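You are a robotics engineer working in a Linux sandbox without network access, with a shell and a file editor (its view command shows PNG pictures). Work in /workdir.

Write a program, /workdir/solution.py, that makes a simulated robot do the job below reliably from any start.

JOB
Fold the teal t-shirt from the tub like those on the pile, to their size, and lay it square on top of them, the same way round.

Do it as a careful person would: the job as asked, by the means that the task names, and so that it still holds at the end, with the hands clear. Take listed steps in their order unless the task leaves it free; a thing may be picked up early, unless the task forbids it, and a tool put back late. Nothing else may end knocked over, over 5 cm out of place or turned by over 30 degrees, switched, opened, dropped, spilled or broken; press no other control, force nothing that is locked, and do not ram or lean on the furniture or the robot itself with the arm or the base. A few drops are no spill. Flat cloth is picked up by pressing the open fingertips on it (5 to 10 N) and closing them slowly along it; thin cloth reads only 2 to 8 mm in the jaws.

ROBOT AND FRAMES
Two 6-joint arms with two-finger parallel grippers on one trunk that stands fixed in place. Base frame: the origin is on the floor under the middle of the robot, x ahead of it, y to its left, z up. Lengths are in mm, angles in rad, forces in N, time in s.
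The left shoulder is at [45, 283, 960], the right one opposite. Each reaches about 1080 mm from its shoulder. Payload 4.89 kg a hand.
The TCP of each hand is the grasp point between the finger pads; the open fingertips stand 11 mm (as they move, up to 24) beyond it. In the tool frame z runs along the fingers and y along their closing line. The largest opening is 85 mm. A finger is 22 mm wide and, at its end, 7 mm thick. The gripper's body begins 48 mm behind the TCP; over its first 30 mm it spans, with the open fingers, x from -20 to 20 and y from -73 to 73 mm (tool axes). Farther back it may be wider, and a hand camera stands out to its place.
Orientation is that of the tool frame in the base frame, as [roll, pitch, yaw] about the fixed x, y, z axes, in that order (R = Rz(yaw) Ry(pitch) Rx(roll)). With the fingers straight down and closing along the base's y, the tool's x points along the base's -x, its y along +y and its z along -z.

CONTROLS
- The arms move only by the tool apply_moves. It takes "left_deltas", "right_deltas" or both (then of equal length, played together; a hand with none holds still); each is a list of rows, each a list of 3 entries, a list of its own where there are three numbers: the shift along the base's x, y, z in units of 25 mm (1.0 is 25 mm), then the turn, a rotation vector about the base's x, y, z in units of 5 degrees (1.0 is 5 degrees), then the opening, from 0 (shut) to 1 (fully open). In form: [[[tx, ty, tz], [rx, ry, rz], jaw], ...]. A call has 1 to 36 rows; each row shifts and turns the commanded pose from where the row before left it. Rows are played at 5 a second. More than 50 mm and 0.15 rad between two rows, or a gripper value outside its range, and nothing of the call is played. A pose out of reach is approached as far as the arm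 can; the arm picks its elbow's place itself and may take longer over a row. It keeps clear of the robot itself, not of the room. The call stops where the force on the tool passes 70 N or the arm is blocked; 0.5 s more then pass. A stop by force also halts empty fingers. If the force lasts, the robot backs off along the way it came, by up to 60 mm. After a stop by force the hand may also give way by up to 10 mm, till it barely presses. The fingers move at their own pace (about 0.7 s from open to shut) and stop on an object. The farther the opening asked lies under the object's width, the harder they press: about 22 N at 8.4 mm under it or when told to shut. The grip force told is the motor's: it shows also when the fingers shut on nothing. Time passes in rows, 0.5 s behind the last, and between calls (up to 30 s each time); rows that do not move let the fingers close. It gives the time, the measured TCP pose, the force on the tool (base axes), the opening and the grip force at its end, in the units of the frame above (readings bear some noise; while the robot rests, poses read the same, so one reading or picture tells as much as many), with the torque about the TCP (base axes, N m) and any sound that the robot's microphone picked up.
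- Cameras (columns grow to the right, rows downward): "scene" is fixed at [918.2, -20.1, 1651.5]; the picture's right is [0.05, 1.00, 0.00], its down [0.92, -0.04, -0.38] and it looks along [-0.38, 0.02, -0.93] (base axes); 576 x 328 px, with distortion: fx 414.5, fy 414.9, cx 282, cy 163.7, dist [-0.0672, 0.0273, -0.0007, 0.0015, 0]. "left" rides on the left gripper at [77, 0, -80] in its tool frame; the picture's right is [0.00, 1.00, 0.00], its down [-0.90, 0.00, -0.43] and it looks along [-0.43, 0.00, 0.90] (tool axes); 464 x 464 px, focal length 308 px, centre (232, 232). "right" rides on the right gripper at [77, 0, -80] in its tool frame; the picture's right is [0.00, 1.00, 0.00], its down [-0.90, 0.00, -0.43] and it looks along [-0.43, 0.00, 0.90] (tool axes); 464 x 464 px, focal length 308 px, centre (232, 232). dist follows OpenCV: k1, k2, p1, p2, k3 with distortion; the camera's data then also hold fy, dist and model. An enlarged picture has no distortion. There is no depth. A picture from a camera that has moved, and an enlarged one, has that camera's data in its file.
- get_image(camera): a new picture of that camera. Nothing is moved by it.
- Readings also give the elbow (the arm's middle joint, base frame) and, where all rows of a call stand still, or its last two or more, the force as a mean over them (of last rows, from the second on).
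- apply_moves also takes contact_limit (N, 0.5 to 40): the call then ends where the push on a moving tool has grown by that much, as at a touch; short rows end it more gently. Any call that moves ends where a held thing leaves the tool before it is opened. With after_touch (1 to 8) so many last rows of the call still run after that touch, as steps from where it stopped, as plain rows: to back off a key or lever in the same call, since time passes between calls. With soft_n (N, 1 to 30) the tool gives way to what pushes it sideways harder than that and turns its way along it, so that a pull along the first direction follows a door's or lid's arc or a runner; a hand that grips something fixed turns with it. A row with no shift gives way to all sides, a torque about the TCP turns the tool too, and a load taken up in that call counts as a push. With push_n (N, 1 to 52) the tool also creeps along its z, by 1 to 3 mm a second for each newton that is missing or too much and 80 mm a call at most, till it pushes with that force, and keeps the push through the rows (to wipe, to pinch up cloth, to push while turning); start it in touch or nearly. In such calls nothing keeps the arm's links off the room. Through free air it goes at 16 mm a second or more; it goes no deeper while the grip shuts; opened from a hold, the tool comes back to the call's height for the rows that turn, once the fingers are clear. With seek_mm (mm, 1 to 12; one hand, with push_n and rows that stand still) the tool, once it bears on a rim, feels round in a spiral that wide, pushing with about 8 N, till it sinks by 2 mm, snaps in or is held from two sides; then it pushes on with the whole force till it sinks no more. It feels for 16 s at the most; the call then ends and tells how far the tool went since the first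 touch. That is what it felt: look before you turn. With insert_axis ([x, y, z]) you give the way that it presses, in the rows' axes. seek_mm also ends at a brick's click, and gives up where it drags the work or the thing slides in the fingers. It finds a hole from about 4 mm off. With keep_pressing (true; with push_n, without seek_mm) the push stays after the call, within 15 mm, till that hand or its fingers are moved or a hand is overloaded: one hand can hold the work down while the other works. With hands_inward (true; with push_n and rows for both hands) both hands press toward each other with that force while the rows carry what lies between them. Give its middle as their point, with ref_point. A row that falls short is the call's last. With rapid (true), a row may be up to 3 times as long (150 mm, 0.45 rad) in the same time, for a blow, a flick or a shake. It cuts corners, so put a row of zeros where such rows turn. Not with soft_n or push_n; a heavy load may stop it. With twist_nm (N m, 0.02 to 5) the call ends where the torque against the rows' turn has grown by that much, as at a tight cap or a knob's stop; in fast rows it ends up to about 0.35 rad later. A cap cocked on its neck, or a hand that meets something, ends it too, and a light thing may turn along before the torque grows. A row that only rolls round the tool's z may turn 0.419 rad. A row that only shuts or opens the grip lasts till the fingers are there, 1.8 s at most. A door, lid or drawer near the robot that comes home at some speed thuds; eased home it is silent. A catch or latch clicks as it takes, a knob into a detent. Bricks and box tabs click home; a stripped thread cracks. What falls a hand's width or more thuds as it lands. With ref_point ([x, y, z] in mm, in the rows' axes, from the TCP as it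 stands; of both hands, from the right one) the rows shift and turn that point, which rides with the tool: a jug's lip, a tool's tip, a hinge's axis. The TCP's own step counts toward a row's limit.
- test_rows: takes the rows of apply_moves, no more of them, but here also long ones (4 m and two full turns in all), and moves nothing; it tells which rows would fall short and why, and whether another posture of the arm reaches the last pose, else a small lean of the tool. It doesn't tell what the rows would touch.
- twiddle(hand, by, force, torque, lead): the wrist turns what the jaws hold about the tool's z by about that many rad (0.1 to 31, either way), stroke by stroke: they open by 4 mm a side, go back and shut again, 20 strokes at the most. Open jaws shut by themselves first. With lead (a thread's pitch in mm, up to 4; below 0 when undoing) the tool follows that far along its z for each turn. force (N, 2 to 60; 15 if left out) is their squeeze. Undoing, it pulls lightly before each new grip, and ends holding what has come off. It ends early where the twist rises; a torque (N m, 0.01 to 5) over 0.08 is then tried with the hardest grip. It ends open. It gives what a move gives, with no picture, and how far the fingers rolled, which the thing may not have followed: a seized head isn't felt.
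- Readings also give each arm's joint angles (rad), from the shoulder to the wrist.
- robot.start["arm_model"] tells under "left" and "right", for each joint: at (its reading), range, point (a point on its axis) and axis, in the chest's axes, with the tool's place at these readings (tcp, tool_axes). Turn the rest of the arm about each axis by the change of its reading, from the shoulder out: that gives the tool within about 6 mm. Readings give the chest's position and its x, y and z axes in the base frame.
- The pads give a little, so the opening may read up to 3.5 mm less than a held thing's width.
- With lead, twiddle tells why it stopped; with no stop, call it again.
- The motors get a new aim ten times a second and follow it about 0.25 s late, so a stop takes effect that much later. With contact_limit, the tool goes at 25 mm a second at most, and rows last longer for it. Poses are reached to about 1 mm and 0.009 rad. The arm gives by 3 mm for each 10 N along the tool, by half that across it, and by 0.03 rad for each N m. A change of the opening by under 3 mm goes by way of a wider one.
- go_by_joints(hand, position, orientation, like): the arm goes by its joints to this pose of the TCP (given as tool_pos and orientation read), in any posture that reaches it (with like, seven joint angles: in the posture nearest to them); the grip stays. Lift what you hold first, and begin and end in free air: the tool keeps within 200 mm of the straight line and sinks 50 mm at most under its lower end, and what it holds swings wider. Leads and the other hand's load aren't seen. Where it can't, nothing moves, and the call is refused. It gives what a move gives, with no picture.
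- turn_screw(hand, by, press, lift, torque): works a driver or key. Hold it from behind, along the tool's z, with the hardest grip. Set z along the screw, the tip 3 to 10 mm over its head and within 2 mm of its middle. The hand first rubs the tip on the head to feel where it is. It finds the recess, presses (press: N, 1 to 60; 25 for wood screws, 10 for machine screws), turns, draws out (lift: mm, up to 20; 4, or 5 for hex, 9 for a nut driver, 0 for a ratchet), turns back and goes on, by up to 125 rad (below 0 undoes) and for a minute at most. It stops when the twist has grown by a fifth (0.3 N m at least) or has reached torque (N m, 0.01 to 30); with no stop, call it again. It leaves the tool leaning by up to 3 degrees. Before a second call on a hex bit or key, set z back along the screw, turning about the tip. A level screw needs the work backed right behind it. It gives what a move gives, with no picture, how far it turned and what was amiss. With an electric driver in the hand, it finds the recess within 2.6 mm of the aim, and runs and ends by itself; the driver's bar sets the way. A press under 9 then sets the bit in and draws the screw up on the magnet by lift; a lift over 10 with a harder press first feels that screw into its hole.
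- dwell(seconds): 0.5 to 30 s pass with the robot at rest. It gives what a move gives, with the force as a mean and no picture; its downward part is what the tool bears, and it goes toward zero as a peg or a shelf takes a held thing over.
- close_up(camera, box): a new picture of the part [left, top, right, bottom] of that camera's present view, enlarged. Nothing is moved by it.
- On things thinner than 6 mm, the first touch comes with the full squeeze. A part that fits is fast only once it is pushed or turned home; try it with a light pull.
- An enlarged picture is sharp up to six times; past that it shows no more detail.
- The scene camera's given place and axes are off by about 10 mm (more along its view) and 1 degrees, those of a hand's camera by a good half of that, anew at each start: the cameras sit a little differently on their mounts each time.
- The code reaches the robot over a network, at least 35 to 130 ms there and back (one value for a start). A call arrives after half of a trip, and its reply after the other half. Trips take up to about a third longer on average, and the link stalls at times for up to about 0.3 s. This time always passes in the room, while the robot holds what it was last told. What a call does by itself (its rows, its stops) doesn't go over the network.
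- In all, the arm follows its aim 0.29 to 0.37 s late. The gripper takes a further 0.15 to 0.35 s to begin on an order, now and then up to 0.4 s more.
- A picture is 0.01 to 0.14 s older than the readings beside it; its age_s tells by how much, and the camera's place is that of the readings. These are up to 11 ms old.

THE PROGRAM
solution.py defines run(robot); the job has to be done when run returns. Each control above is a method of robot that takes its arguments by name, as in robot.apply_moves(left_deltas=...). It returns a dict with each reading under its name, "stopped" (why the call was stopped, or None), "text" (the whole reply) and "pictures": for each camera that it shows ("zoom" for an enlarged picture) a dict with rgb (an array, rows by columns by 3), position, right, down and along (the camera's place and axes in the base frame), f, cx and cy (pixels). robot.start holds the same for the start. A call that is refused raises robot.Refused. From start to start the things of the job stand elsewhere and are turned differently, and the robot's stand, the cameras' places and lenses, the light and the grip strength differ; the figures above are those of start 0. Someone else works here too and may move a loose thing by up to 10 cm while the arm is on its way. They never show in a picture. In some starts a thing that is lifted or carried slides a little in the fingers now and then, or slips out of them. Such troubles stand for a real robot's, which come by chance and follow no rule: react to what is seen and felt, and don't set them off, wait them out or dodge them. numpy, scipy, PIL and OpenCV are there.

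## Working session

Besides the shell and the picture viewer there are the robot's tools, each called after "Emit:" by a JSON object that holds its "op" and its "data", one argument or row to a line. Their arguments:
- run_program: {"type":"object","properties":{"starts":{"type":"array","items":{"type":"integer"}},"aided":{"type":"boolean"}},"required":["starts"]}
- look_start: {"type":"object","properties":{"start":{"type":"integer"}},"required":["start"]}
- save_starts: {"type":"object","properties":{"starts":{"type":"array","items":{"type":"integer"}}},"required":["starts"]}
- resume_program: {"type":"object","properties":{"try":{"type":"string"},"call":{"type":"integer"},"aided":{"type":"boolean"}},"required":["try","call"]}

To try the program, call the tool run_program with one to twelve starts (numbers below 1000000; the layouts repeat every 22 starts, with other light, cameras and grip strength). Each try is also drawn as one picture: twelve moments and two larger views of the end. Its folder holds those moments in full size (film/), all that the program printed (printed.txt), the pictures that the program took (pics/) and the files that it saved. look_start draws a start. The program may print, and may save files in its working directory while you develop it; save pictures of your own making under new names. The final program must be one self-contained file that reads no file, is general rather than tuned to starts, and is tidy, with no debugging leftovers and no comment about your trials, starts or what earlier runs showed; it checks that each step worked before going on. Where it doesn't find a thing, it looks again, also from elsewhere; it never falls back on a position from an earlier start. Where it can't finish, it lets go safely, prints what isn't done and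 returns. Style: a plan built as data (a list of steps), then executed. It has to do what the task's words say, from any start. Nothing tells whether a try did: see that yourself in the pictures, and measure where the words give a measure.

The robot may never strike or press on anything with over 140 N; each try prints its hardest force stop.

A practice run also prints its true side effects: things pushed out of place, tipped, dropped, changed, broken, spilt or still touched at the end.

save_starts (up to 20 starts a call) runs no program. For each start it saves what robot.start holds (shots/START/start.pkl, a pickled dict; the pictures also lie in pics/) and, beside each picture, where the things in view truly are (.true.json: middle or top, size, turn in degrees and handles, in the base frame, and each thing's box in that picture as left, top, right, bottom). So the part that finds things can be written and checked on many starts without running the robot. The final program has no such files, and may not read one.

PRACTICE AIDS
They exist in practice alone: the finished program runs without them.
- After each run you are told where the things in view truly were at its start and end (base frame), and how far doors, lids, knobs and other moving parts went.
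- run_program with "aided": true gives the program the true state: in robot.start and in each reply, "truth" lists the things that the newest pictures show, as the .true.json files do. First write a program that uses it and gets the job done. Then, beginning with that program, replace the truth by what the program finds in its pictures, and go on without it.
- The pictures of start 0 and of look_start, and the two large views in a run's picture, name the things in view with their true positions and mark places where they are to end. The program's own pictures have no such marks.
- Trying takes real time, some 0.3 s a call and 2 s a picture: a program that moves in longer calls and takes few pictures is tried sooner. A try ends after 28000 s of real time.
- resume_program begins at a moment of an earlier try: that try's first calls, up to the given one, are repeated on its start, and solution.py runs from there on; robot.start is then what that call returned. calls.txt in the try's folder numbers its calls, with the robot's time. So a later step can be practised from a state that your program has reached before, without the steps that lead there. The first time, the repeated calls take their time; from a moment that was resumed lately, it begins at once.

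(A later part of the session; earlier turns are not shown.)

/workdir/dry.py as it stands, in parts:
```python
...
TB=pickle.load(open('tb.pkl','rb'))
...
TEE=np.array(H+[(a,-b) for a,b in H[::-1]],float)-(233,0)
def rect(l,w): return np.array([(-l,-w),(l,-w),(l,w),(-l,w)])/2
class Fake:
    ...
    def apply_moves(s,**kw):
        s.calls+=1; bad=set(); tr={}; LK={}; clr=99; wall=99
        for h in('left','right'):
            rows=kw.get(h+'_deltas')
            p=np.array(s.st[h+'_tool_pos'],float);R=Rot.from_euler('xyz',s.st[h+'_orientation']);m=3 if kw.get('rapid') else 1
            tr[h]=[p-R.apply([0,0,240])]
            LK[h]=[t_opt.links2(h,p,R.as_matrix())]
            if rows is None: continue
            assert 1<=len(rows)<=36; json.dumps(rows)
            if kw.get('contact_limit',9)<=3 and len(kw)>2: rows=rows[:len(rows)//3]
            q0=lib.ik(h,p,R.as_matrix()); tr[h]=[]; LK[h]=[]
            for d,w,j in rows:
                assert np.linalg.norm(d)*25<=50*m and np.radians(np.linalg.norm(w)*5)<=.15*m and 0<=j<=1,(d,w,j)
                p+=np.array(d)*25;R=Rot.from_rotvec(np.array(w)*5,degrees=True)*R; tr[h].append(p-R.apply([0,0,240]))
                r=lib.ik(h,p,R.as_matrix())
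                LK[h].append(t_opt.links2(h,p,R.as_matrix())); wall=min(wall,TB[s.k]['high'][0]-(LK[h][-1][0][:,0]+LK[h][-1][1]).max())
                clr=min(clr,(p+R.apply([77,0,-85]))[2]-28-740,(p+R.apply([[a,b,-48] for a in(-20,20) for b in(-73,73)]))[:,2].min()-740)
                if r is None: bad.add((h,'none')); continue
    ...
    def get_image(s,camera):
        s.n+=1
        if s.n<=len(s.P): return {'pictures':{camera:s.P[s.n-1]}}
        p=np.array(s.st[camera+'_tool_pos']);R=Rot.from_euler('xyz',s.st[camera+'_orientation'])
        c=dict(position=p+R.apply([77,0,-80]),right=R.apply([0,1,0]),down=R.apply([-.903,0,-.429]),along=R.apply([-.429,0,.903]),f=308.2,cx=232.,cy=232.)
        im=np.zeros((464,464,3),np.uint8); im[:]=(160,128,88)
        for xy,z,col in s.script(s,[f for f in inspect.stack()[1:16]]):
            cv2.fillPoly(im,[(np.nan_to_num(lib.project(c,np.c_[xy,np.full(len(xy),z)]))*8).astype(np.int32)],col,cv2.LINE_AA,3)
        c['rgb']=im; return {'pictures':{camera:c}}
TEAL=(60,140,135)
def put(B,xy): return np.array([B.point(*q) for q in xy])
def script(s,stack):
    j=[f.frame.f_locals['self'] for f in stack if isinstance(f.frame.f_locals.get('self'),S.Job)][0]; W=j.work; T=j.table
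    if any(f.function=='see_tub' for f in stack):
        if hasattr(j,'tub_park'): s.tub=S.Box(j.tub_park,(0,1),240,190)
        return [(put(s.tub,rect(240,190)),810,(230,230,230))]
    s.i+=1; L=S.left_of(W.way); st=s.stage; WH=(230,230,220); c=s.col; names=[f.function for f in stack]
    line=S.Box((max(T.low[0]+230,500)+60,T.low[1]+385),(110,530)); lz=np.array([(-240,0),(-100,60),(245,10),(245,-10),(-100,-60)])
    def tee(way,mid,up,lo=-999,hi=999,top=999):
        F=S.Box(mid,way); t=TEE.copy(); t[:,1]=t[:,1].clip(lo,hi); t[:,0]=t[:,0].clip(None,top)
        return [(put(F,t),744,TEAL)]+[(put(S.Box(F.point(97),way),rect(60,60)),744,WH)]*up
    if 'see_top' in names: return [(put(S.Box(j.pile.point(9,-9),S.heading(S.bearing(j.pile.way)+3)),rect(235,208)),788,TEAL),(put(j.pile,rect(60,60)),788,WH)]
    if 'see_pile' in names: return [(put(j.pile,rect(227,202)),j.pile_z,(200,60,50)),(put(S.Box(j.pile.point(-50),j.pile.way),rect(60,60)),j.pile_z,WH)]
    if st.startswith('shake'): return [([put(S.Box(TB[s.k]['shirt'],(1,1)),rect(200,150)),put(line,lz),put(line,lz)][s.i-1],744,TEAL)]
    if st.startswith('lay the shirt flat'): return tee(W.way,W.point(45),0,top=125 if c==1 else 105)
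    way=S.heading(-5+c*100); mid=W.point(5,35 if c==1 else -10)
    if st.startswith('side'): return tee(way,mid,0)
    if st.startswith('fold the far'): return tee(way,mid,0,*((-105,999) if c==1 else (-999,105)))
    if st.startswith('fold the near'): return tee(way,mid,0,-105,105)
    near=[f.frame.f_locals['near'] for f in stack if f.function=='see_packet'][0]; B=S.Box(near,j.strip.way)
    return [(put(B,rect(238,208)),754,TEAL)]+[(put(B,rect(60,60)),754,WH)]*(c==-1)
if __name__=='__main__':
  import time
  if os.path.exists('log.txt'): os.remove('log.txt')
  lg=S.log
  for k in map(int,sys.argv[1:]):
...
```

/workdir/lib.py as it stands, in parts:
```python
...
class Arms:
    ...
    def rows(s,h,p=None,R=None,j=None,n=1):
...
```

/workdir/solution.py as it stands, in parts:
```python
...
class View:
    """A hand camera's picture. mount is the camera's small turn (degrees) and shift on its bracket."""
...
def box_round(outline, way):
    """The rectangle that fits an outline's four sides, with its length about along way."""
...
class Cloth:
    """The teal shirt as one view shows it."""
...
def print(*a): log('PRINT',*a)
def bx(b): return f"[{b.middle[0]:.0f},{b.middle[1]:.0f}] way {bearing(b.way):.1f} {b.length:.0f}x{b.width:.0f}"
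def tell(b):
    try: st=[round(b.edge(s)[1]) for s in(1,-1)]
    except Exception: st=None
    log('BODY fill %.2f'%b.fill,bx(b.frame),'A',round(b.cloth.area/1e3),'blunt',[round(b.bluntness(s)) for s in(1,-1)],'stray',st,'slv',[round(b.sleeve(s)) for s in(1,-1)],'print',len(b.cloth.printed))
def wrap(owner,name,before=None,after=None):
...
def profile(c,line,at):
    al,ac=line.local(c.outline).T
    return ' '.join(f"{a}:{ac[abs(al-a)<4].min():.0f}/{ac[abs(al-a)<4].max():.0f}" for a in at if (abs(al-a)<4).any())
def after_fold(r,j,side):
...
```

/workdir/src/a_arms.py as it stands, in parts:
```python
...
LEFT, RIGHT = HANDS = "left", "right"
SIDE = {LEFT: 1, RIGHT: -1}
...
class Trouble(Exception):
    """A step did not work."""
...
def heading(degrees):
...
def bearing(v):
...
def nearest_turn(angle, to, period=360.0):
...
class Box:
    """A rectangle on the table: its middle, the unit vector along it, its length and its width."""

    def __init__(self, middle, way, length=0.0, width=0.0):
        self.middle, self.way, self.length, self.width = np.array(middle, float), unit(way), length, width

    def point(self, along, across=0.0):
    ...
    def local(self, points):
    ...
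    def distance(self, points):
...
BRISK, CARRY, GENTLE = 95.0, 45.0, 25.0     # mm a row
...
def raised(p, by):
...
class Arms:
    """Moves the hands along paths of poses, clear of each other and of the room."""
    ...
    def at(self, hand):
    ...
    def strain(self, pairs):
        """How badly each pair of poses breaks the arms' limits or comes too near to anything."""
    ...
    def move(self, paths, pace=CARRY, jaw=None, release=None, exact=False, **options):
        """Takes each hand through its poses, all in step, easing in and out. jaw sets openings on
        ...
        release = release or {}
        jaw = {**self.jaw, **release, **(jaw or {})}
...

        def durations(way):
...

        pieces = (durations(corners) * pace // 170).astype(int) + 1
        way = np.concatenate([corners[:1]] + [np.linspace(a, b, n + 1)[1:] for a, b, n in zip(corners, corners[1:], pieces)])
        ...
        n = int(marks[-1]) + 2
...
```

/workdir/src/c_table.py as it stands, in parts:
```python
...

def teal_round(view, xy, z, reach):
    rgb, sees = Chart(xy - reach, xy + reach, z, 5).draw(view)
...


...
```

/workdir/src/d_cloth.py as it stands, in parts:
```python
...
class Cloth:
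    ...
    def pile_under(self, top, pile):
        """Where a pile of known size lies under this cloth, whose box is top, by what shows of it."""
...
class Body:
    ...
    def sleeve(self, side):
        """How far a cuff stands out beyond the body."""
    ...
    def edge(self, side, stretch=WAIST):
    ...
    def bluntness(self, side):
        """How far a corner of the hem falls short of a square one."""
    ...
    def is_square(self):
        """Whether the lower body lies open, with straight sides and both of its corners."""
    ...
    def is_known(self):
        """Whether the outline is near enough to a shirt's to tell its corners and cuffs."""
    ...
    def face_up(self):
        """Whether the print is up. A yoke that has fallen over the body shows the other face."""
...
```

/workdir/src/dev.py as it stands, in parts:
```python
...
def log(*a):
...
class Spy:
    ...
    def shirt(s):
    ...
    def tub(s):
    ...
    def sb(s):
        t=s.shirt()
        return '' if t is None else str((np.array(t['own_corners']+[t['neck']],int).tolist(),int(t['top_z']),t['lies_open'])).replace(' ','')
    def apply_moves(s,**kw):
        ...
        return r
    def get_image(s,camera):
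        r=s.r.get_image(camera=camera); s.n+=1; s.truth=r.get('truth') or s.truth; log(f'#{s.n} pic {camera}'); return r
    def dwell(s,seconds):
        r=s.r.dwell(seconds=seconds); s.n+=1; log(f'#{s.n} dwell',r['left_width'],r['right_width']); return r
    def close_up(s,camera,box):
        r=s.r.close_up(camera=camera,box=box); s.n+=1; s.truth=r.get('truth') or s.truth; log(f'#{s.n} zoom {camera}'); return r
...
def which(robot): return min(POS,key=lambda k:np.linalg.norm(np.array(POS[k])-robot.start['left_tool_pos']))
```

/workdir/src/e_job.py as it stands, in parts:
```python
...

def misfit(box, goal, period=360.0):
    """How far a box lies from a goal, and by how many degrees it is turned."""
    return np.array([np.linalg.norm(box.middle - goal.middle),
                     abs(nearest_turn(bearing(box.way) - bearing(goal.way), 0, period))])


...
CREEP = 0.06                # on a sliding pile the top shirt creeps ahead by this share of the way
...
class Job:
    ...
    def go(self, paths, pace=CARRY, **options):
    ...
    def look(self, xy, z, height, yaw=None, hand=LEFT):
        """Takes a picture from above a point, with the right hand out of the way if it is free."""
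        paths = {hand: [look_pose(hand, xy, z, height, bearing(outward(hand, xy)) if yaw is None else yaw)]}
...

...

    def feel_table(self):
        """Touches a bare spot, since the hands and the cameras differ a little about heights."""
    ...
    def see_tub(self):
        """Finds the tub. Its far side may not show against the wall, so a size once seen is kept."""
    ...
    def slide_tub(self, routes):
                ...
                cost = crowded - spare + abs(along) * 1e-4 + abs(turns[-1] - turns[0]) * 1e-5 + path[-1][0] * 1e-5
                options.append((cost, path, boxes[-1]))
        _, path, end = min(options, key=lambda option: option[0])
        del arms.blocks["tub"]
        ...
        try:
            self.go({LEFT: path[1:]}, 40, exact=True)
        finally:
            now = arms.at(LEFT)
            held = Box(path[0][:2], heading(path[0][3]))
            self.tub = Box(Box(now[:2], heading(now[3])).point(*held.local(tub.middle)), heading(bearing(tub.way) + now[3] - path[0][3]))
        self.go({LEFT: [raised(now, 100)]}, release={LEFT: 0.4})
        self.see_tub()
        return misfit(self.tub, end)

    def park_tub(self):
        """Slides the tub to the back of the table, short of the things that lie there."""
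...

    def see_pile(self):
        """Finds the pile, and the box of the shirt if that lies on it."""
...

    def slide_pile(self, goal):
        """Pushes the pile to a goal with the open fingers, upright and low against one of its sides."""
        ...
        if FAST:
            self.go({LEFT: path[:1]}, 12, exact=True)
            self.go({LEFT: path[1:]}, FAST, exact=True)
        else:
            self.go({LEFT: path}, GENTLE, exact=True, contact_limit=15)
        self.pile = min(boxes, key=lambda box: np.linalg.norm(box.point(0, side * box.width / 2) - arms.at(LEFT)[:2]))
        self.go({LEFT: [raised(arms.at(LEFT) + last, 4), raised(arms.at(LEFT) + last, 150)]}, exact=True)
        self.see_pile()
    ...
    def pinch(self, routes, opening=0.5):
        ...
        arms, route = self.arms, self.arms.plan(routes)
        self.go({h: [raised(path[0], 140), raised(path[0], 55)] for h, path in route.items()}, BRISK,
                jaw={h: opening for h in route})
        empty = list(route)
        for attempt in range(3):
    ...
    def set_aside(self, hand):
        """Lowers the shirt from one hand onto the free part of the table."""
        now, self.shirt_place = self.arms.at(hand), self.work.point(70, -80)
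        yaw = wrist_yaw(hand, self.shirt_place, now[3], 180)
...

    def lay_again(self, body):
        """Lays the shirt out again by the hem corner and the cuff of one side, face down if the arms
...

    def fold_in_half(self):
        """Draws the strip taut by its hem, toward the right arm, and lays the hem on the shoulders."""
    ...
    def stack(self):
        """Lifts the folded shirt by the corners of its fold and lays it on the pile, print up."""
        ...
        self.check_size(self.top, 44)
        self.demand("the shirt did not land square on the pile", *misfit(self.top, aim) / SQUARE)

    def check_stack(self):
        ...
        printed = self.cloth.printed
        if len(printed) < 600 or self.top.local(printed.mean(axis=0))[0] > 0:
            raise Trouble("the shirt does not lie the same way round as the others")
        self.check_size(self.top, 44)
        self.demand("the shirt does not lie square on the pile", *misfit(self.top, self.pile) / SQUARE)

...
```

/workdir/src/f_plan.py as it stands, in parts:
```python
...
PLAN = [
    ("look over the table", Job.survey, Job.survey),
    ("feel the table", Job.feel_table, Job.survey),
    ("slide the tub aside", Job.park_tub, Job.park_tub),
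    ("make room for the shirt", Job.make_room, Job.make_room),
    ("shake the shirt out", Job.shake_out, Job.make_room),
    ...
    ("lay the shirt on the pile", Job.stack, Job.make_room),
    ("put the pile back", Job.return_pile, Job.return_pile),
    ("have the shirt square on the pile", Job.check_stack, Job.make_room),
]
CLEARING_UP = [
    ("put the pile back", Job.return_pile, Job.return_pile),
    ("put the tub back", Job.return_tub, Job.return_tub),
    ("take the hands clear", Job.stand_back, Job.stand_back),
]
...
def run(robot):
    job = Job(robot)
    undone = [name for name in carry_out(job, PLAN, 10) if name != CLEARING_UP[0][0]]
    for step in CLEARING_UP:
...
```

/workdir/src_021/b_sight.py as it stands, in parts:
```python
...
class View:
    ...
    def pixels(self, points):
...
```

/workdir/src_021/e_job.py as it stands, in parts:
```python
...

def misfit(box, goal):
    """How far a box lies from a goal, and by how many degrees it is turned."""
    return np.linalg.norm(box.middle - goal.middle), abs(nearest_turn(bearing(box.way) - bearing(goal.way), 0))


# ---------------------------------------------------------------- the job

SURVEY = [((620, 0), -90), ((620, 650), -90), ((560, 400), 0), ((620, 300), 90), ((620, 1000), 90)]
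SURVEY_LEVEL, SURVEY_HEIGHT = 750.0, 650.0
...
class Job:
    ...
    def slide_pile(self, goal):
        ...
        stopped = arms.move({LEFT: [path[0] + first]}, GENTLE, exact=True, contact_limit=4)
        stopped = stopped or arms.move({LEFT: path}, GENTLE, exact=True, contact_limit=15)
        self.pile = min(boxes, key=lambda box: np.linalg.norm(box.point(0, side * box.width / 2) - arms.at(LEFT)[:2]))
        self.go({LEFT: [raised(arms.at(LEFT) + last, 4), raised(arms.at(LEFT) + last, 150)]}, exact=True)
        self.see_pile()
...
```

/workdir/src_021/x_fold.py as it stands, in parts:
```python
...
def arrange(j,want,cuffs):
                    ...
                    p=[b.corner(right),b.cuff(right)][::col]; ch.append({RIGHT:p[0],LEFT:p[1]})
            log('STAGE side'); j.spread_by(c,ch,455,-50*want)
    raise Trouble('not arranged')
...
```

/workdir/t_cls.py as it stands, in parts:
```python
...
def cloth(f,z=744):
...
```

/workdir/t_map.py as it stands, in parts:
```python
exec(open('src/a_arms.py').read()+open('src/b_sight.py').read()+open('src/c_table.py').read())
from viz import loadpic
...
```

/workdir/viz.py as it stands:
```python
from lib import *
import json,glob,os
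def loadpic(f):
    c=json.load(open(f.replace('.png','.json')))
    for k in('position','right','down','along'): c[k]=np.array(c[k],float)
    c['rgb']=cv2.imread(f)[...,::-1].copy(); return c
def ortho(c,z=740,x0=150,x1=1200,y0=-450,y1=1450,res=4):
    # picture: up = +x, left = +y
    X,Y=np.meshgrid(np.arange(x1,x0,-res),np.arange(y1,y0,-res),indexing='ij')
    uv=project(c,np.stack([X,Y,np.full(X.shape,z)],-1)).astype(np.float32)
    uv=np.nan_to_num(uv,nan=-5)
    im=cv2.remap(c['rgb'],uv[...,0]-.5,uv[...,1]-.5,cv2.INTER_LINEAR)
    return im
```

```bash
cd /workdir; python3 - <<'E'
def sub(path, old, new):
    s=open(path).read(); assert s.count(old)==1,(path,old,s.count(old)); open(path,'w').write(s.replace(old,new))
J='src/e_job.py'
sub(J,'''def misfit(box, goal, period=360.0):
    """How far a box lies from a goal, and by how many degrees it is turned."""
    return np.array([np.linalg.norm(box.middle - goal.middle),
                     abs(nearest_turn(bearing(box.way) - bearing(goal.way), 0, period))])
''','''def misfit(box, goal):
    """How far a box lies from a goal, and by how many degrees it is turned."""
    return np.array([np.linalg.norm(box.middle - goal.middle), abs(nearest_turn(bearing(box.way) - bearing(goal.way), 0))])


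def nearest_pose(path, now):
    return np.argmin([np.linalg.norm((p - now)[:2]) for p in path])
''')
sub(J,'options.append((cost, path, boxes[-1]))\n        _, path, end = min','options.append((cost, path, boxes))\n        _, path, boxes = min')
sub(J,'''        try:
            self.go({LEFT: path[1:]}, 40, exact=True)
        finally:
            now = arms.at(LEFT)
            held = Box(path[0][:2], heading(path[0][3]))
            self.tub = Box(Box(now[:2], heading(now[3])).point(*held.local(tub.middle)), heading(bearing(tub.way) + now[3] - path[0][3]))
        self.go({LEFT: [raised(now, 100)]}, release={LEFT: 0.4})
        self.see_tub()
        return misfit(self.tub, end)
''','''        arms.move({LEFT: path[1:]}, 40, exact=True)
        self.tub = boxes[nearest_pose(path, arms.at(LEFT))]
        self.go({LEFT: [raised(arms.at(LEFT), 100)]}, release={LEFT: 0.4})
        self.see_tub()
        return misfit(self.tub, boxes[-1])
''')
sub(J,'''            self.go({LEFT: path[:1]}, 12, exact=True)
            self.go({LEFT: path[1:]}, FAST, exact=True)
''','''            arms.move({LEFT: path}, FAST, exact=True)
''')
sub(J,'''            self.go({LEFT: path}, GENTLE, exact=True, contact_limit=15)
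        self.pile = min(boxes, key=lambda box: np.linalg.norm(box.point(0, side * box.width / 2) - arms.at(LEFT)[:2]))
''','''            arms.move({LEFT: path}, GENTLE, exact=True, contact_limit=15)
        self.pile = boxes[nearest_pose(path, arms.at(LEFT))]
''')
sub(J,'"""Takes a picture from above a point, with the right hand out of the way if it is free."""','"""Takes a picture from above a point. The right hand stands aside for the left one."""')
sub(J,'self.work.point(70, -80)','self.work.point(85 + 45 * SIDE[hand], -100)')
sub(J,'teal_round(','teal_near(')
sub('src/c_table.py','def teal_round(','def teal_near(')
P='src/f_plan.py'
sub(P,'''    ("put the pile back", Job.return_pile, Job.return_pile),
    ("have''','''    ("slide the pile back with the shirt on it", Job.return_pile, Job.return_pile),
    ("have''')
sub(P,'[name for name in carry_out(job, PLAN, 10) if name != CLEARING_UP[0][0]]','carry_out(job, PLAN, 10)')
E
cat > src/x_main.py <<'E'

def print(*a): log('PRINT',*a)
def bx(b): return f"[{b.middle[0]:.0f},{b.middle[1]:.0f}] way {bearing(b.way):.1f} {b.length:.0f}x{b.width:.0f}"
def tell(b):
    try: st=[round(b.edge(s)[1]) for s in(1,-1)]
    except Exception: st=None
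    log('BODY fill %.2f'%b.fill,bx(b.frame),'A',round(b.cloth.area/1e3),'blunt',[round(b.bluntness(s)) for s in(1,-1)],'stray',st,'slv',[round(b.sleeve(s)) for s in(1,-1)],'print',len(b.cloth.printed))
def wrap(owner,name,before=None,after=None):
    f=getattr(owner,name) if owner else globals()[name]
    def g(*a,**k):
        if before: before(*a,**k)
        r=f(*a,**k)
        if after: after(r,*a,**k)
        return r
    setattr(owner,name,g) if owner else globals().__setitem__(name,g)
wrap(Body,'__init__',after=lambda r,b,*a:tell(b))
def ext(c,b): return f"{bx(b)} out {b.distance(c.outline).max():.0f} extent {np.round(np.ptp(b.local(c.outline),axis=0))}"
def zoom(j,xy,half=90,z=10):
    if not hasattr(j.robot.r,'close_up'): return
    u,v=np.clip(j.view.pixels(np.r_[xy,j.z+z]),half,464-half).astype(int).tolist(); j.robot.close_up('left',[u-half,v-half,u+half,v+half])
def profile(c,line,at):
    al,ac=line.local(c.outline).T
    return ' '.join(f"{a}:{ac[abs(al-a)<4].min():.0f}/{ac[abs(al-a)<4].max():.0f}" for a in at if (abs(al-a)<4).any())
def after_pile(r,j):
    log('PILE',bx(j.pile),j.robot.pile())
    if j.stacked:
        t=j.robot.shirt() or {}
        log('TOP',ext(j.cloth,j.top),'local',np.round(j.pile.local(j.top.middle)),'print',len(j.cloth.printed),np.round(j.top.local(j.cloth.printed.mean(axis=0))),'TRUE',t.get('centre'),t.get('corners'),t.get('top_z'),t.get('lies_open'))
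        if j.zoomed!=j.pile_moves: j.zoomed=j.pile_moves; zoom(j,j.top.middle,130,50)
Job.zoomed=-1; Job.pile_moves=0
wrap(Job,'slide_pile',before=lambda j,g:(setattr(j,'pile_moves',j.pile_moves+1),log('SLIDE to',bx(g))))
wrap(Job,'see_pile',after=after_pile)
wrap(Job,'see_tub',after=lambda r,j:log('TUB',bx(j.tub),(j.robot.tub() or {}).get('centre'),(j.robot.tub() or {}).get('yaw')))
wrap(Job,'feel_table',after=lambda r,j:log('TABLE',j.table.z,round(j.z,1),j.table.low,round(j.pile_top,1)))
wrap(Job,'lay_again',before=lambda j,b:log('STAGE side',b.is_square(),b.is_known(),b.face_up()))
wrap(Job,'spread',before=lambda j,depth,shift=0,lead=0:log('SPREAD',depth,shift,lead))
def after_fold(r,j,side):
    log('PROFILE',side,profile(j.cloth,j.line,(15,60,120,180,240,300,360,410))); zoom(j,j.line.point(235),125)
wrap(Job,'fold_in',before=lambda j,side:log('FLAT',profile(j.body.cloth,j.line,(15,60,120,180,240,300,360,410))),after=after_fold)
wrap(Job,'fold_in_half',before=lambda j:log('STRIP',bx(j.strip)),after=lambda r,j:(log('PACKET',ext(j.cloth,j.packet),profile(j.cloth,j.packet,(-100,-70,-35,0,35,70,100))),zoom(j,j.packet.middle,120)))
_demand=Job.demand
def demand(j,complaint,*faults):
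    log('GATE',complaint[:34],np.round(faults,2),'REFUSE' if max(faults)>1 else '')
    if FORCE and FORCE in complaint: raise Trouble('forced')
    j.leeway=2.5; _demand(j,complaint,*faults)
Job.demand=demand
_carry=carry_out
def carry_out(job,steps,retries):
    def staged(name,f):
        def g(j):
            log('STAGE',name,'t',j.arms.now['t'])
            if name.startswith('shake') and j.arms.now['t']>150: raise SystemExit
            try: f(j)
            except Trouble: raise
            except Exception: log(traceback.format_exc()); raise
        return g
    w={f:staged(n,f) for n,f,_ in steps}
    return _carry(job,[(n,w[f],w[b]) for n,f,b in steps],min(retries,3))
_run=run
def run(robot):
    k=which(robot); log('START',k); variant(k)
    try: _run(Spy(robot))
    except SystemExit: log('STOPPED AT NEW START')
    except Exception: log(traceback.format_exc())
def variant(k):
    global TILT,FAST,CREEP,FORCE
    i=[24,26,28,29,31,32,33,36,37,38,39,40,k].index(k)
    TILT=(0,35)[i%2]; FAST=25*(i%3==0); CREEP=0 if FAST else 0.06
    FORCE={1:'does not lie square',8:'does not lie square',4:'did not land'}.get(i)
    if k==7: FORCE='does not lie square'
    if k==9: FORCE='did not land'
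    log('VARIANT tilt',TILT,'fast',FAST,'force',FORCE)
E
python3 - <<'E'
s=open('/workdir/dry.py').read()
a=s.index('def script(s,stack):'); b=s.index("if __name__=='__main__':")
s=s[:a]+'''def script(s,stack):
    j=[f.frame.f_locals['self'] for f in stack if isinstance(f.frame.f_locals.get('self'),S.Job)][0]; W=j.work; T=j.table
    names=[f.function for f in stack]
    if 'see_tub' in names:
        if j.tub_home is not None: s.tub=j.tub
        return [(put(s.tub,rect(240,190)),810,(230,230,230))]
    st=s.stage; WH=(230,230,220); c=s.col; RED=(200,60,50)
    if stack[[f.function for f in stack].index('seek')].frame.f_locals.get('found') is None if 'seek' in names else True: s.i+=1
    line=S.Box((max(T.low[0]+230,500)+60,T.low[1]+385),(110,530)); lz=np.array([(-240,0),(-100,60),(245,10),(245,-10),(-100,-60)])
    def tee(way,mid,up,lo=-999,hi=999,top=999):
        F=S.Box(mid,way); t=TEE.copy(); t[:,1]=t[:,1].clip(lo,hi); t[:,0]=t[:,0].clip(None,top)
        return [(put(F,t),744,TEAL)]+[(put(S.Box(F.point(97),way),rect(60,60)),744,WH)]*up
    pile=[(put(j.pile,rect(227,202)),j.pile_z,RED),(put(S.Box(j.pile.point(-50),j.pile.way),rect(60,60)),j.pile_z,WH)]
    if j.stacked: return pile+[(put(S.Box(j.pile.point(3,-12),S.heading(S.bearing(j.pile.way)+3)),rect(238,205)),788,TEAL),(put(S.Box(j.pile.point(-20),j.pile.way),rect(60,60)),788,WH)]
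    if 'see_pile' in names: return pile
    if st.startswith('shake'): return [([put(S.Box(TB[s.k]['shirt'],(1,1)),rect(200,150)),put(line,lz),put(line,lz)][s.i-1],744,TEAL)]
    if st.startswith('lay the shirt flat'): return tee(W.way,W.point(45),0,top=125) if c==1 else tee(S.heading(-95),W.point(5,10),0)
    way=S.heading(95); mid=W.point(5,35)
    if st.startswith('side'): return tee(way,mid,0)
    if st.startswith('fold the far'): return tee(way,mid,0,-100,999)
    if st.startswith('fold the near'): return tee(way,mid,0,-100,98)
    if st.startswith('make'): return [(put(S.Box(j.shirt_place,(1,1)),rect(200,150)),744,TEAL)]
    return [(put(j.packet,rect(232,203)),754,TEAL)]
'''+s[b:]
s=s.replace("    def get_image(s,camera):","    def dwell(s,seconds): s.st['stopped']=None; return dict(s.st)\n    def get_image(s,camera):")
s=s.replace("if kw.get('contact_limit',9)<=3 and len(kw)>2","if kw.get('contact_limit',9)<=3 and len(kw)>2").replace("inspect.stack()[1:16]","inspect.stack()[1:24]")
open('/workdir/dry.py','w').write(s)
E
./mk.sh a_arms.py b_sight.py c_table.py d_cloth.py e_job.py f_plan.py dev.py x_main.py; time python3 dry.py 0 7 9 19 100 107 2>&1 | tail -50
```

```text
0 call 12 feel the table ['feel_table', 'carry_out'] {('left', 'low')} [535. 380. 751.] [ 430. -355. 1103.]
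0 PRINT The shirt lies folded on the pile.
0 t 251.5 pics 27 cpu 4
7 call 12 feel the table ['feel_table', 'carry_out'] {('left', 'low')} [625. 630. 751.] [ 430. -105. 1102.]
7 PRINT Could not have the shirt square on the pile: forced
7 t 255.3 pics 26 cpu 4
9 call 12 feel the table ['feel_table', 'carry_out'] {('left', 'low')} [625. 545. 751.] [ 430. -205. 1107.]
9 PRINT Could not lay the shirt on the pile: forced
9 t 252.1 pics 26 cpu 4
19 call 12 feel the table ['feel_table', 'carry_out'] {('left', 'low')} [535. 180. 751.] [ 430. -555. 1113.]
19 call 54 fold the far s ['work_cloth', 'fold_in'] {('table', 12)} [530. 108. 779.] [ 586. -214.  771.]
19 call 55 fold the far s ['let_go', 'work_cloth', 'fold_in'] {('table', 12)} [491. 104. 895.] [ 546. -218.  887.]
19 call 63 fold the shirt ['pinch', 'work_cloth', 'fold_in_half'] {('gap', 16)} [ 467. -219.  818.] [ 627. -203.  819.]
19 PRINT The shirt lies folded on the pile.
19 t 252.7 pics 27 cpu 4
0 call 12 feel the table ['feel_table', 'carry_out'] {('left', 'low')} [535. 380. 751.] [ 430. -355. 1103.]
0 call 46 side True True ['spread', 'lay_again'] {('right', 'near')} [ 305.  422. 1164.] [ 266.  -21. 1164.]
100 PRINT The shirt lies folded on the pile.
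100 t 250.7 pics 27 cpu 4
7 call 12 feel the table ['feel_table', 'carry_out'] {('left', 'low')} [625. 630. 751.] [ 430. -105. 1102.]
107 PRINT Could not have the shirt square on the pile: forced
107 t 255.7 pics 26 cpu 4
real	0m23.974s
user	0m26.143s
sys	0m0.911s
```

```bash
cd /workdir; python3 dry.py 19 >/dev/null; grep -n -A12 'fold the shirt in half' log.txt | cut -c1-330; python3 dry.py 7 9 > /dev/null; grep -v '^#' log.txt | cut -c1-200 | grep -A14 'forced'; grep -h 'half' -A6 runs/021_start19/log.txt | cut -c1-200
```

```text
121:STAGE fold the shirt in half t 166.6
122-plan 0.3s strain [0.0, 0.0, 0.0, 0.0, 0.0, 0.0]
123-    l [473,-219,740,3,13,1] [480,-289,770,2,10,20] [472,-206,869,1,12,10] [461,-82,911,2,13,-1] [451,32,869,1,14,-19] [442,126,766,1,15,-33]
124-    r [624,-203,740,5,-6,-1] [632,-273,770,5,-9,21] [624,-191,868,4,-7,11] [613,-68,909,6,-5,1] [603,45,868,5,-4,-14] [595,137,766,7,-3,-26]
125-#81 t=168.9 real=3 n=8 l=[467,-219,818] F=[0,-1,1] w=42.5 r=[627,-203,819] F=[1,0,1] w=42.5  
126-#82 t=170.2 real=3 n=3 l=[465,-219,772] F=[0,-1,1] w=42.5 r=[628,-203,773] F=[1,0,1] w=42.5  
127-#83 t=174.1 real=3 n=7 push_n l=[465,-219,766] F=[0,-1,1] w=4 r=[628,-203,767] F=[1,0,1] w=4  
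128-#84 t=178.8 real=3 n=20 l=[437,139,785] F=[0,-1,1] w=4 r=[596,148,787] F=[1,0,1] w=4  
129-#85 t=180.7 real=3 n=6 l=[434,169,901] F=[0,-1,1] w=34.0 r=[593,174,905] F=[1,0,1] w=34.0  
130-#86 t=183.4 real=3 n=10 l=[564,36,1123] F=[0,-1,1] w=85.0 r=[430,-555,1113] F=[1,0,1] w=34.0  
131-#87 pic left
132-GATE the folded shirt has not the pile' [-0.18 -0.06  0.21  0.12  0.06] 
133-STAGE bring the pile within reach t 183.4
PRINT Could not have the shirt square on the pile: forced
STAGE make room for the shirt t 236.4
plan 0.0s strain [0.0]
    l [477,1059,788,12,0,0]
STAGE shake the shirt out t 255.3
STOPPED AT NEW START
START 9
VARIANT tilt 0 fast 25 force did not land
STAGE look over the table t 0.0
STAGE feel the table t 22.6
STAGE slide the tub aside t 28.3
TUB [599,315] way 16.6 241x190 None None
TUB [1014,650] way 90.0 241x190 None None
STAGE make room for the shirt t 42.4
STAGE shake the shirt out t 42.4
--
PRINT Could not lay the shirt on the pile: forced
STAGE make room for the shirt t 220.0
plan 0.0s strain [0.0]
    l [569,404,787,-11,0,0]
PILE [523,475] way -11.0 229x204 []
SLIDE to [563,1027] way 8.3 230x205
PILE [568,1037] way 7.9 230x205 []
STAGE shake the shirt out t 252.1
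STOPPED AT NEW START
STAGE fold the shirt in half t 227.0
#90 t=230.0 real=3850 n=9 l=[637,-189,813] F=[0,1,0] w=42.7 r=[520,-214,820] F=[0,0,0] w=42.5  ([[641,-205,748],[511,-209,761],[620,124,790],[611,137,752],[617,232,742]],796,0.46)
#91 t=231.3 real=3863 n=3 l=[640,-186,771] F=[-1,-2,8] w=42.8 r=[518,-212,769] F=[0,1,0] w=42.5  ([[642,-205,746],[511,-209,761],[620,124,790],[611,137,752],[617,232,742]],796,0.46)
#92 t=239.8 real=4002 n=7 push_n l=[640,-185,771] F=[-1,0,9] w=4.3 r=[519,-211,768] F=[0,1,7] w=5.0  ([[635,-209,749],[521,-206,769],[620,124,790],[611,137,752],[617,232,742]],797,0.46)
#93 t=244.4 real=4075 n=19 l=[684,119,780] F=[0,-1,1] w=3.8 r=[553,144,784] F=[0,-1,1] w=4.6  ([[666,97,761],[556,147,780],[642,97,767],[610,84,753],[626,176,742]],802,0.24)
#94 t=247.3 real=4120 n=8 l=[688,144,897] F=[0,-1,0] w=33.5 r=[557,172,898] F=[0,0,1] w=34.1  ([[661,166,774],[552,187,780],[649,98,769],[615,87,753],[634,181,742]],802,0.25)
#95 t=250.1 real=4130 n=10 l=[639,41,1116] F=[0,0,1] w=85.5 r=[430,-550,1107] F=[0,-1,0] w=34.1  ([[661,166,774],[553,187,780],[649,98,769],[615,87,753],[634,181,742]],802,0.25)
```

```bash
cd /workdir; cat > t_top.py <<'E'
"""pile_under and the print's place on stored pictures"""
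import sys,glob,re,importlib.util,numpy as np
from viz import loadpic
sp=importlib.util.spec_from_file_location('s','solution.py'); S=importlib.util.module_from_spec(sp); sp.loader.exec_module(S)
for d in sorted(glob.glob('runs/021_start*')):
    L=open(d+'/log.txt').read().split('\n'); last=None
    for i,l in enumerate(L):
        m=re.match(r'#(\d+) pic left',l)
        if m: last=int(m.group(1))
        if l.startswith('TOP local'):
            red=re.search(r"'red', \[([-\d.]+), ([-\d.]+), [\d.]+\], ([-\d.]+)",l); te=re.search(r"'centre': \[([-\d.]+), ([-\d.]+)",l)
            if not red: continue
            rx,ry,yaw=map(float,red.groups()); pile=S.Box((rx,ry),S.heading(yaw+88),227,202)
            f=glob.glob(f'{d}/pics/{last:03d}_left.png')
            if not f: print('no',d,last); continue
            v=S.View(loadpic(f[0]),np.zeros(6)); c=S.Cloth(v,pile.middle,790.)
            top=S.box_round(c.outline,pile.way); p=c.pile_under(top,pile)
            print(d[9:],last,'true off',np.round(pile.local([float(te.group(1)),float(te.group(2))])),'est off',np.round(p.local(top.middle)),'top-true',np.round(pile.local(top.middle)),'pile err',np.round(pile.local(p.middle)),'turn top %.1f pile %.1f'%(S.bearing(top.way)-S.bearing(pile.way),S.bearing(p.way)-S.bearing(pile.way)),'%.0fx%.0f'%(top.length,top.width),'print',len(c.printed),np.round(top.local(c.printed.mean(axis=0))))
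E
python3 t_top.py
```

```text
no runs/021_start0 115
start0 123 true off [ -3. -14.] est off [0. 0.] top-true [ 223. -204.] pile err [ 223. -204.] turn top 17.4 pile 17.4 156x206 print 0 [nan nan]
no runs/021_start0 130
no runs/021_start1 106/workdir/t_top.py:18: RuntimeWarning: Mean of empty slice.
  print(d[9:],last,'true off',np.round(pile.local([float(te.group(1)),float(te.group(2))])),'est off',np.round(p.local(top.middle)),'top-true',np.round(pile.local(top.middle)),'pile err',np.round(pile.local(p.middle)),'turn top %.1f pile %.1f'%(S.bearing(top.way)-S.bearing(pile.way),S.bearing(p.way)-S.bearing(pile.way)),'%.0fx%.0f'%(top.length,top.width),'print',len(c.printed),np.round(top.local(c.printed.mean(axis=0))))
numpy/_core/_methods.py:136: RuntimeWarning: invalid value encountered in divide
  ret = um.true_divide(
Traceback (most recent call last):
  File "/workdir/t_top.py", line 16, in <module>
    v=S.View(loadpic(f[0]),np.zeros(6)); c=S.Cloth(v,pile.middle,790.)
                                           ~~~~~~~^^^^^^^^^^^^^^^^^^^^
  File "/workdir/solution.py", line 543, in __init__
    raise Unseen("the shirt was not found")
s.Unseen: the shirt was not found
```

```bash
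cd /workdir; python3 - <<'E'
s=open('t_top.py').read()
s=s.replace("last=None\n","last=-1; F=[f for f in sorted(glob.glob(d+'/pics/*.png')) if '000_' not in f and 'zoom' not in f and 'scene' not in f]\n")
s=s.replace("m=re.match(r'#(\\d+) pic left',l)","m=re.match(r'#(\\d+) pic ',l)").replace("last=int(m.group(1))","last+=1").replace("f=glob.glob(f'{d}/pics/{last:03d}_left.png')","f=F[last:last+1]")
open('t_top.py','w').write(s)
E
python3 t_top.py
cat > t_appr.py <<'E'
import dry,numpy as np,sys
S=dry.S
mv=S.Arms.move
def move(a,paths,pace=45.,**k):
    pl=a.play
    def play(rows,*x,**o):
        if len(rows)==2 and len(rows['left'])>4:
            from scipy.spatial.transform import Rotation as R
            now=dict(a.now); P=[]
            for i in range(len(rows['left'])):
                for h in S.HANDS:
                    d,w,_=rows[h][i]
                    for _ in (0,):
                        now[h+'_tool_pos']=np.array(now[h+'_tool_pos'])+25*np.array(d); now[h+'_orientation']=(R.from_rotvec(np.array(w)*5,degrees=True)*R.from_euler('xyz',now[h+'_orientation'])).as_euler('xyz')
                old=a.now; a.now=now; P.append([a.at(h) for h in S.HANDS]); a.now=old
            st=a.strain(np.array(P))
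            if st.max()>8: print(f.stage[:20],st.round(0).tolist(),np.round(P[st.argmax()]).astype(int).tolist())
        return pl(rows,*x,**o)
    a.play=play
    try: return mv(a,paths,pace,**k)
    finally: del a.play
S.Arms.move=move
for k in map(int,sys.argv[1:]):
    f=dry.Fake(k,dry.script); f.stage=''; f.col=1; f.i=0
    def log(*a):
        t=' '.join(map(str,a))
        if t.startswith('STAGE'): f.stage=t[6:]; f.i=0
    S.log=log; print(k); S.run(f)
E
python3 t_appr.py 19 0 9 7
```

```text
start0 22 true off [-7. -4.] est off [ 1. -4.] top-true [2. 3.] pile err [1. 7.] turn top 1.4 pile -1.0 235x174 print 1497 [-33.  -1.]
start0 23 true off [ -3. -14.] est off [ 0. -4.] top-true [-0. -5.] pile err [-0. -1.] turn top -3.3 pile -3.4 234x208 print 1418 [-48. -11.]
start0 24 true off [-1.  5.] est off [ 1. -1.] top-true [ 0. 10.] pile err [-1. 11.] turn top 0.6 pile -1.2 236x217 print 1322 [-45.  -0.]
start1 21 true off [  5. -11.] est off [-2. -3.] top-true [  5. -11.] pile err [ 7. -7.] turn top -3.6 pile -3.6 241x190 print 1582 [-17.  -9.]
start1 22 true off [10. 19.] est off [-2. 17.] top-true [ 5. 18.] pile err [7. 1.] turn top -3.3 pile 0.3 236x191 print 1576 [-12.  -8.]
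start13 22 true off [-8. -2.] est off [-0.  0.] top-true [-5. -6.] pile err [-5. -6.] turn top -0.9 pile -0.9 239x193 print 1437 [-36.   0.]
start13 23 true off [-4. 22.] est off [ 1. 18.] top-true [-2. 19.] pile err [-3.  1.] turn top 0.0 pile 0.9 241x193 print 1442 [-36.   1.]
start19 22 true off [-2.  4.] est off [-0.  0.] top-true [ 4. 13.] pile err [ 4. 13.] turn top 4.0 pile 4.0 224x213 print 1409 [-29.  13.]
start19 23 true off [-2. 28.] est off [-0. 22.] top-true [-7. 31.] pile err [-6.  9.] turn top 2.9 pile 2.8 224x204 print 1346 [-25.  20.]
start19 24 true off [-1. 26.] est off [-0. 16.] top-true [-6. 27.] pile err [-5. 10.] turn top 1.8 pile 1.9 225x201 print 1339 [-25.  20.]
start20 21 true off [1. 0.] est off [0. 0.] top-true [18.  9.] pile err [18.  9.] turn top 3.4 pile 3.2 226x193 print 1424 [-35.  14.]
start20 22 true off [ 4. 21.] est off [ 1. 16.] top-true [19. 30.] pile err [19. 15.] turn top 3.8 pile 4.4 226x190 print 1348 [-31.  13.]
start3 22 true off [ 7. -7.] est off [1. 0.] top-true [-2. -2.] pile err [-2. -2.] turn top -7.7 pile -7.3 234x197 print 1590 [-24.  -5.]
start3 23 true off [-1. -9.] est off [-0.  0.] top-true [-8. -8.] pile err [-8. -8.] turn top -4.6 pile -4.5 236x202 print 1538 [-38.  -5.]
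start3 24 true off [ 3. 14.] est off [ 0. 13.] top-true [-5. 16.] pile err [-5.  3.] turn top -4.4 pile 0.6 236x204 print 1415 [-33.  -8.]
start5 21 true off [-9.  2.] est off [1. 3.] top-true [-2. -5.] pile err [-2. -8.] turn top 11.6 pile 9.7 230x193 print 1299 [-32.  23.]
start5 22 true off [12. 26.] est off [ 6. 19.] top-true [13. 14.] pile err [10. -6.] turn top 18.3 pile 10.2 226x212 print 1079 [-43.  55.]
start5 23 true off [11. 42.] est off [  9. -15.] top-true [10.  4.] pile err [ 2. 19.] turn top 9.2 pile -4.1 230x230 print 982 [-41.  71.]
start5 24 true off [11. 42.] est off [  6. -15.] top-true [10.  7.] pile err [ 5. 23.] turn top 8.4 pile -1.0 230x234 print 993 [-42.  67.]
start7 21 true off [-1. 14.] est off [ 0. 10.] top-true [-3. 13.] pile err [-2.  3.] turn top 7.4 pile 8.2 223x205 print 1155 [-42.  20.]
start7 22 true off [-1. -0.] est off [ 1. -0.] top-true [2. 0.] pile err [2. 0.] turn top 3.4 pile 3.5 214x224 print 1011 [-61.  15.]
start7 23 true off [ 1. 49.] est off [ 4. 31.] top-true [ 4. 30.] pile err [ 0. -1.] turn top -0.9 pile 0.4 224x195 print 1042 [-65.  30.]
19
19 call 12 feel the table ['feel_table'] {('left', 'low')} [535. 180. 751.] [ 430. -555. 1113.]
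19 call 54 fold the far s ['work_cloth'] {('table', 12)} [530. 108. 779.] [ 586. -214.  771.]
19 call 55 fold the far s ['let_go'] {('table', 12)} [491. 104. 895.] [ 546. -218.  887.]
fold the shirt in ha [0.0, 0.0, 0.0, 0.0, 37.0, 0.0, 0.0, 0.0] [[474, -189, 936, 2, 10, 1], [596, -255, 911, 9, -5, 0]]
19 call 63 fold the shirt ['pinch'] {('gap', 16)} [ 467. -219.  818.] [ 627. -203.  819.]
fold the shirt in ha [18.0, 4.0, 0.0, 0.0, 0.0, 0.0, 0.0, 0.0, 0.0, 0.0] [[447, 148, 895, 2, 13, -32], [582, 124, 895, 7, -2, -16]]
0
0 call 12 feel the table ['feel_table'] {('left', 'low')} [535. 380. 751.] [ 430. -355. 1103.]
9
9 call 12 feel the table ['feel_table'] {('left', 'low')} [625. 545. 751.] [ 430. -205. 1107.]
7
7 call 12 feel the table ['feel_table'] {('left', 'low')} [625. 630. 751.] [ 430. -105. 1102.]
```

```bash
cd /workdir; sed -i 's|durations(corners) \* pace // 170|durations(corners) * pace // 120|' src/a_arms.py; sed -i 's|self.top.local(printed.mean(axis=0))\[0\] > 0|self.top.local(printed.mean(axis=0))[0] > 6|' src/e_job.py; ./mk.sh a_arms.py b_sight.py c_table.py d_cloth.py e_job.py f_plan.py dev.py x_main.py; python3 t_appr.py 19 0 9 7; python3 -m pyflakes solution.py 2>&1 | head
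```

```text
19
19 call 12 feel the table ['feel_table'] {('left', 'low')} [535. 180. 751.] [ 430. -555. 1113.]
19 call 54 fold the far s ['work_cloth'] {('table', 12)} [530. 108. 779.] [ 586. -214.  771.]
19 call 55 fold the far s ['let_go'] {('table', 12)} [491. 104. 895.] [ 546. -218.  887.]
fold the shirt in ha [0.0, 0.0, 0.0, 0.0, 30.0, 0.0, 0.0, 0.0] [[474, -189, 936, 2, 10, 0], [596, -255, 911, 9, -6, 1]]
19 call 63 fold the shirt ['pinch'] {('gap', 23)} [ 467. -219.  818.] [ 627. -203.  819.]
fold the shirt in ha [9.0, 0.0, 0.0, 0.0, 0.0, 0.0, 0.0, 0.0, 0.0, 0.0] [[447, 148, 895, 2, 14, -33], [582, 124, 895, 7, -4, -14]]
0
0 call 12 feel the table ['feel_table'] {('left', 'low')} [535. 380. 751.] [ 430. -355. 1103.]
9
9 call 12 feel the table ['feel_table'] {('left', 'low')} [625. 545. 751.] [ 430. -205. 1107.]
7
7 call 12 feel the table ['feel_table'] {('left', 'low')} [625. 630. 751.] [ 430. -105. 1102.]
python3.13: No module named pyflakes
```

```bash
cd /workdir; python3 - <<'E'
def sub(path, old, new):
    s=open(path).read(); assert s.count(old)==1,(path,old,s.count(old)); open(path,'w').write(s.replace(old,new))
sub('src/e_job.py','''        self.go({h: [raised(path[0], 140), raised(path[0], 55)] for h, path in route.items()}, BRISK,
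                jaw={h: opening for h in route})
''','''        middle = np.mean([path[0] for path in route.values()], axis=0)
        wide = {h: path[0] + np.r_[((path[0] - middle)[:2] / 2).clip(-35, 35), 140, 0, 0, 0] for h, path in route.items()}
        self.go({h: [wide[h], raised(path[0], 55)] for h, path in route.items()}, BRISK, jaw={h: opening for h in route})
''')
E
./mk.sh a_arms.py b_sight.py c_table.py d_cloth.py e_job.py f_plan.py dev.py x_main.py; python3 t_appr.py 19 0 9 7
```

```text
19
19 call 12 feel the table ['feel_table'] {('left', 'low')} [535. 180. 751.] [ 430. -555. 1113.]
19 call 54 fold the far s ['work_cloth'] {('table', 12)} [530. 108. 779.] [ 586. -214.  771.]
19 call 55 fold the far s ['let_go'] {('table', 12)} [491. 104. 895.] [ 546. -218.  887.]
fold the shirt in ha [9.0, 0.0, 0.0, 0.0, 0.0, 0.0, 0.0, 0.0, 0.0, 0.0] [[447, 148, 895, 2, 14, -33], [582, 124, 895, 7, -4, -14]]
0
0 call 12 feel the table ['feel_table'] {('left', 'low')} [535. 380. 751.] [ 430. -355. 1103.]
9
9 call 12 feel the table ['feel_table'] {('left', 'low')} [625. 545. 751.] [ 430. -205. 1107.]
7
7 call 12 feel the table ['feel_table'] {('left', 'low')} [625. 630. 751.] [ 430. -105. 1102.]
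```

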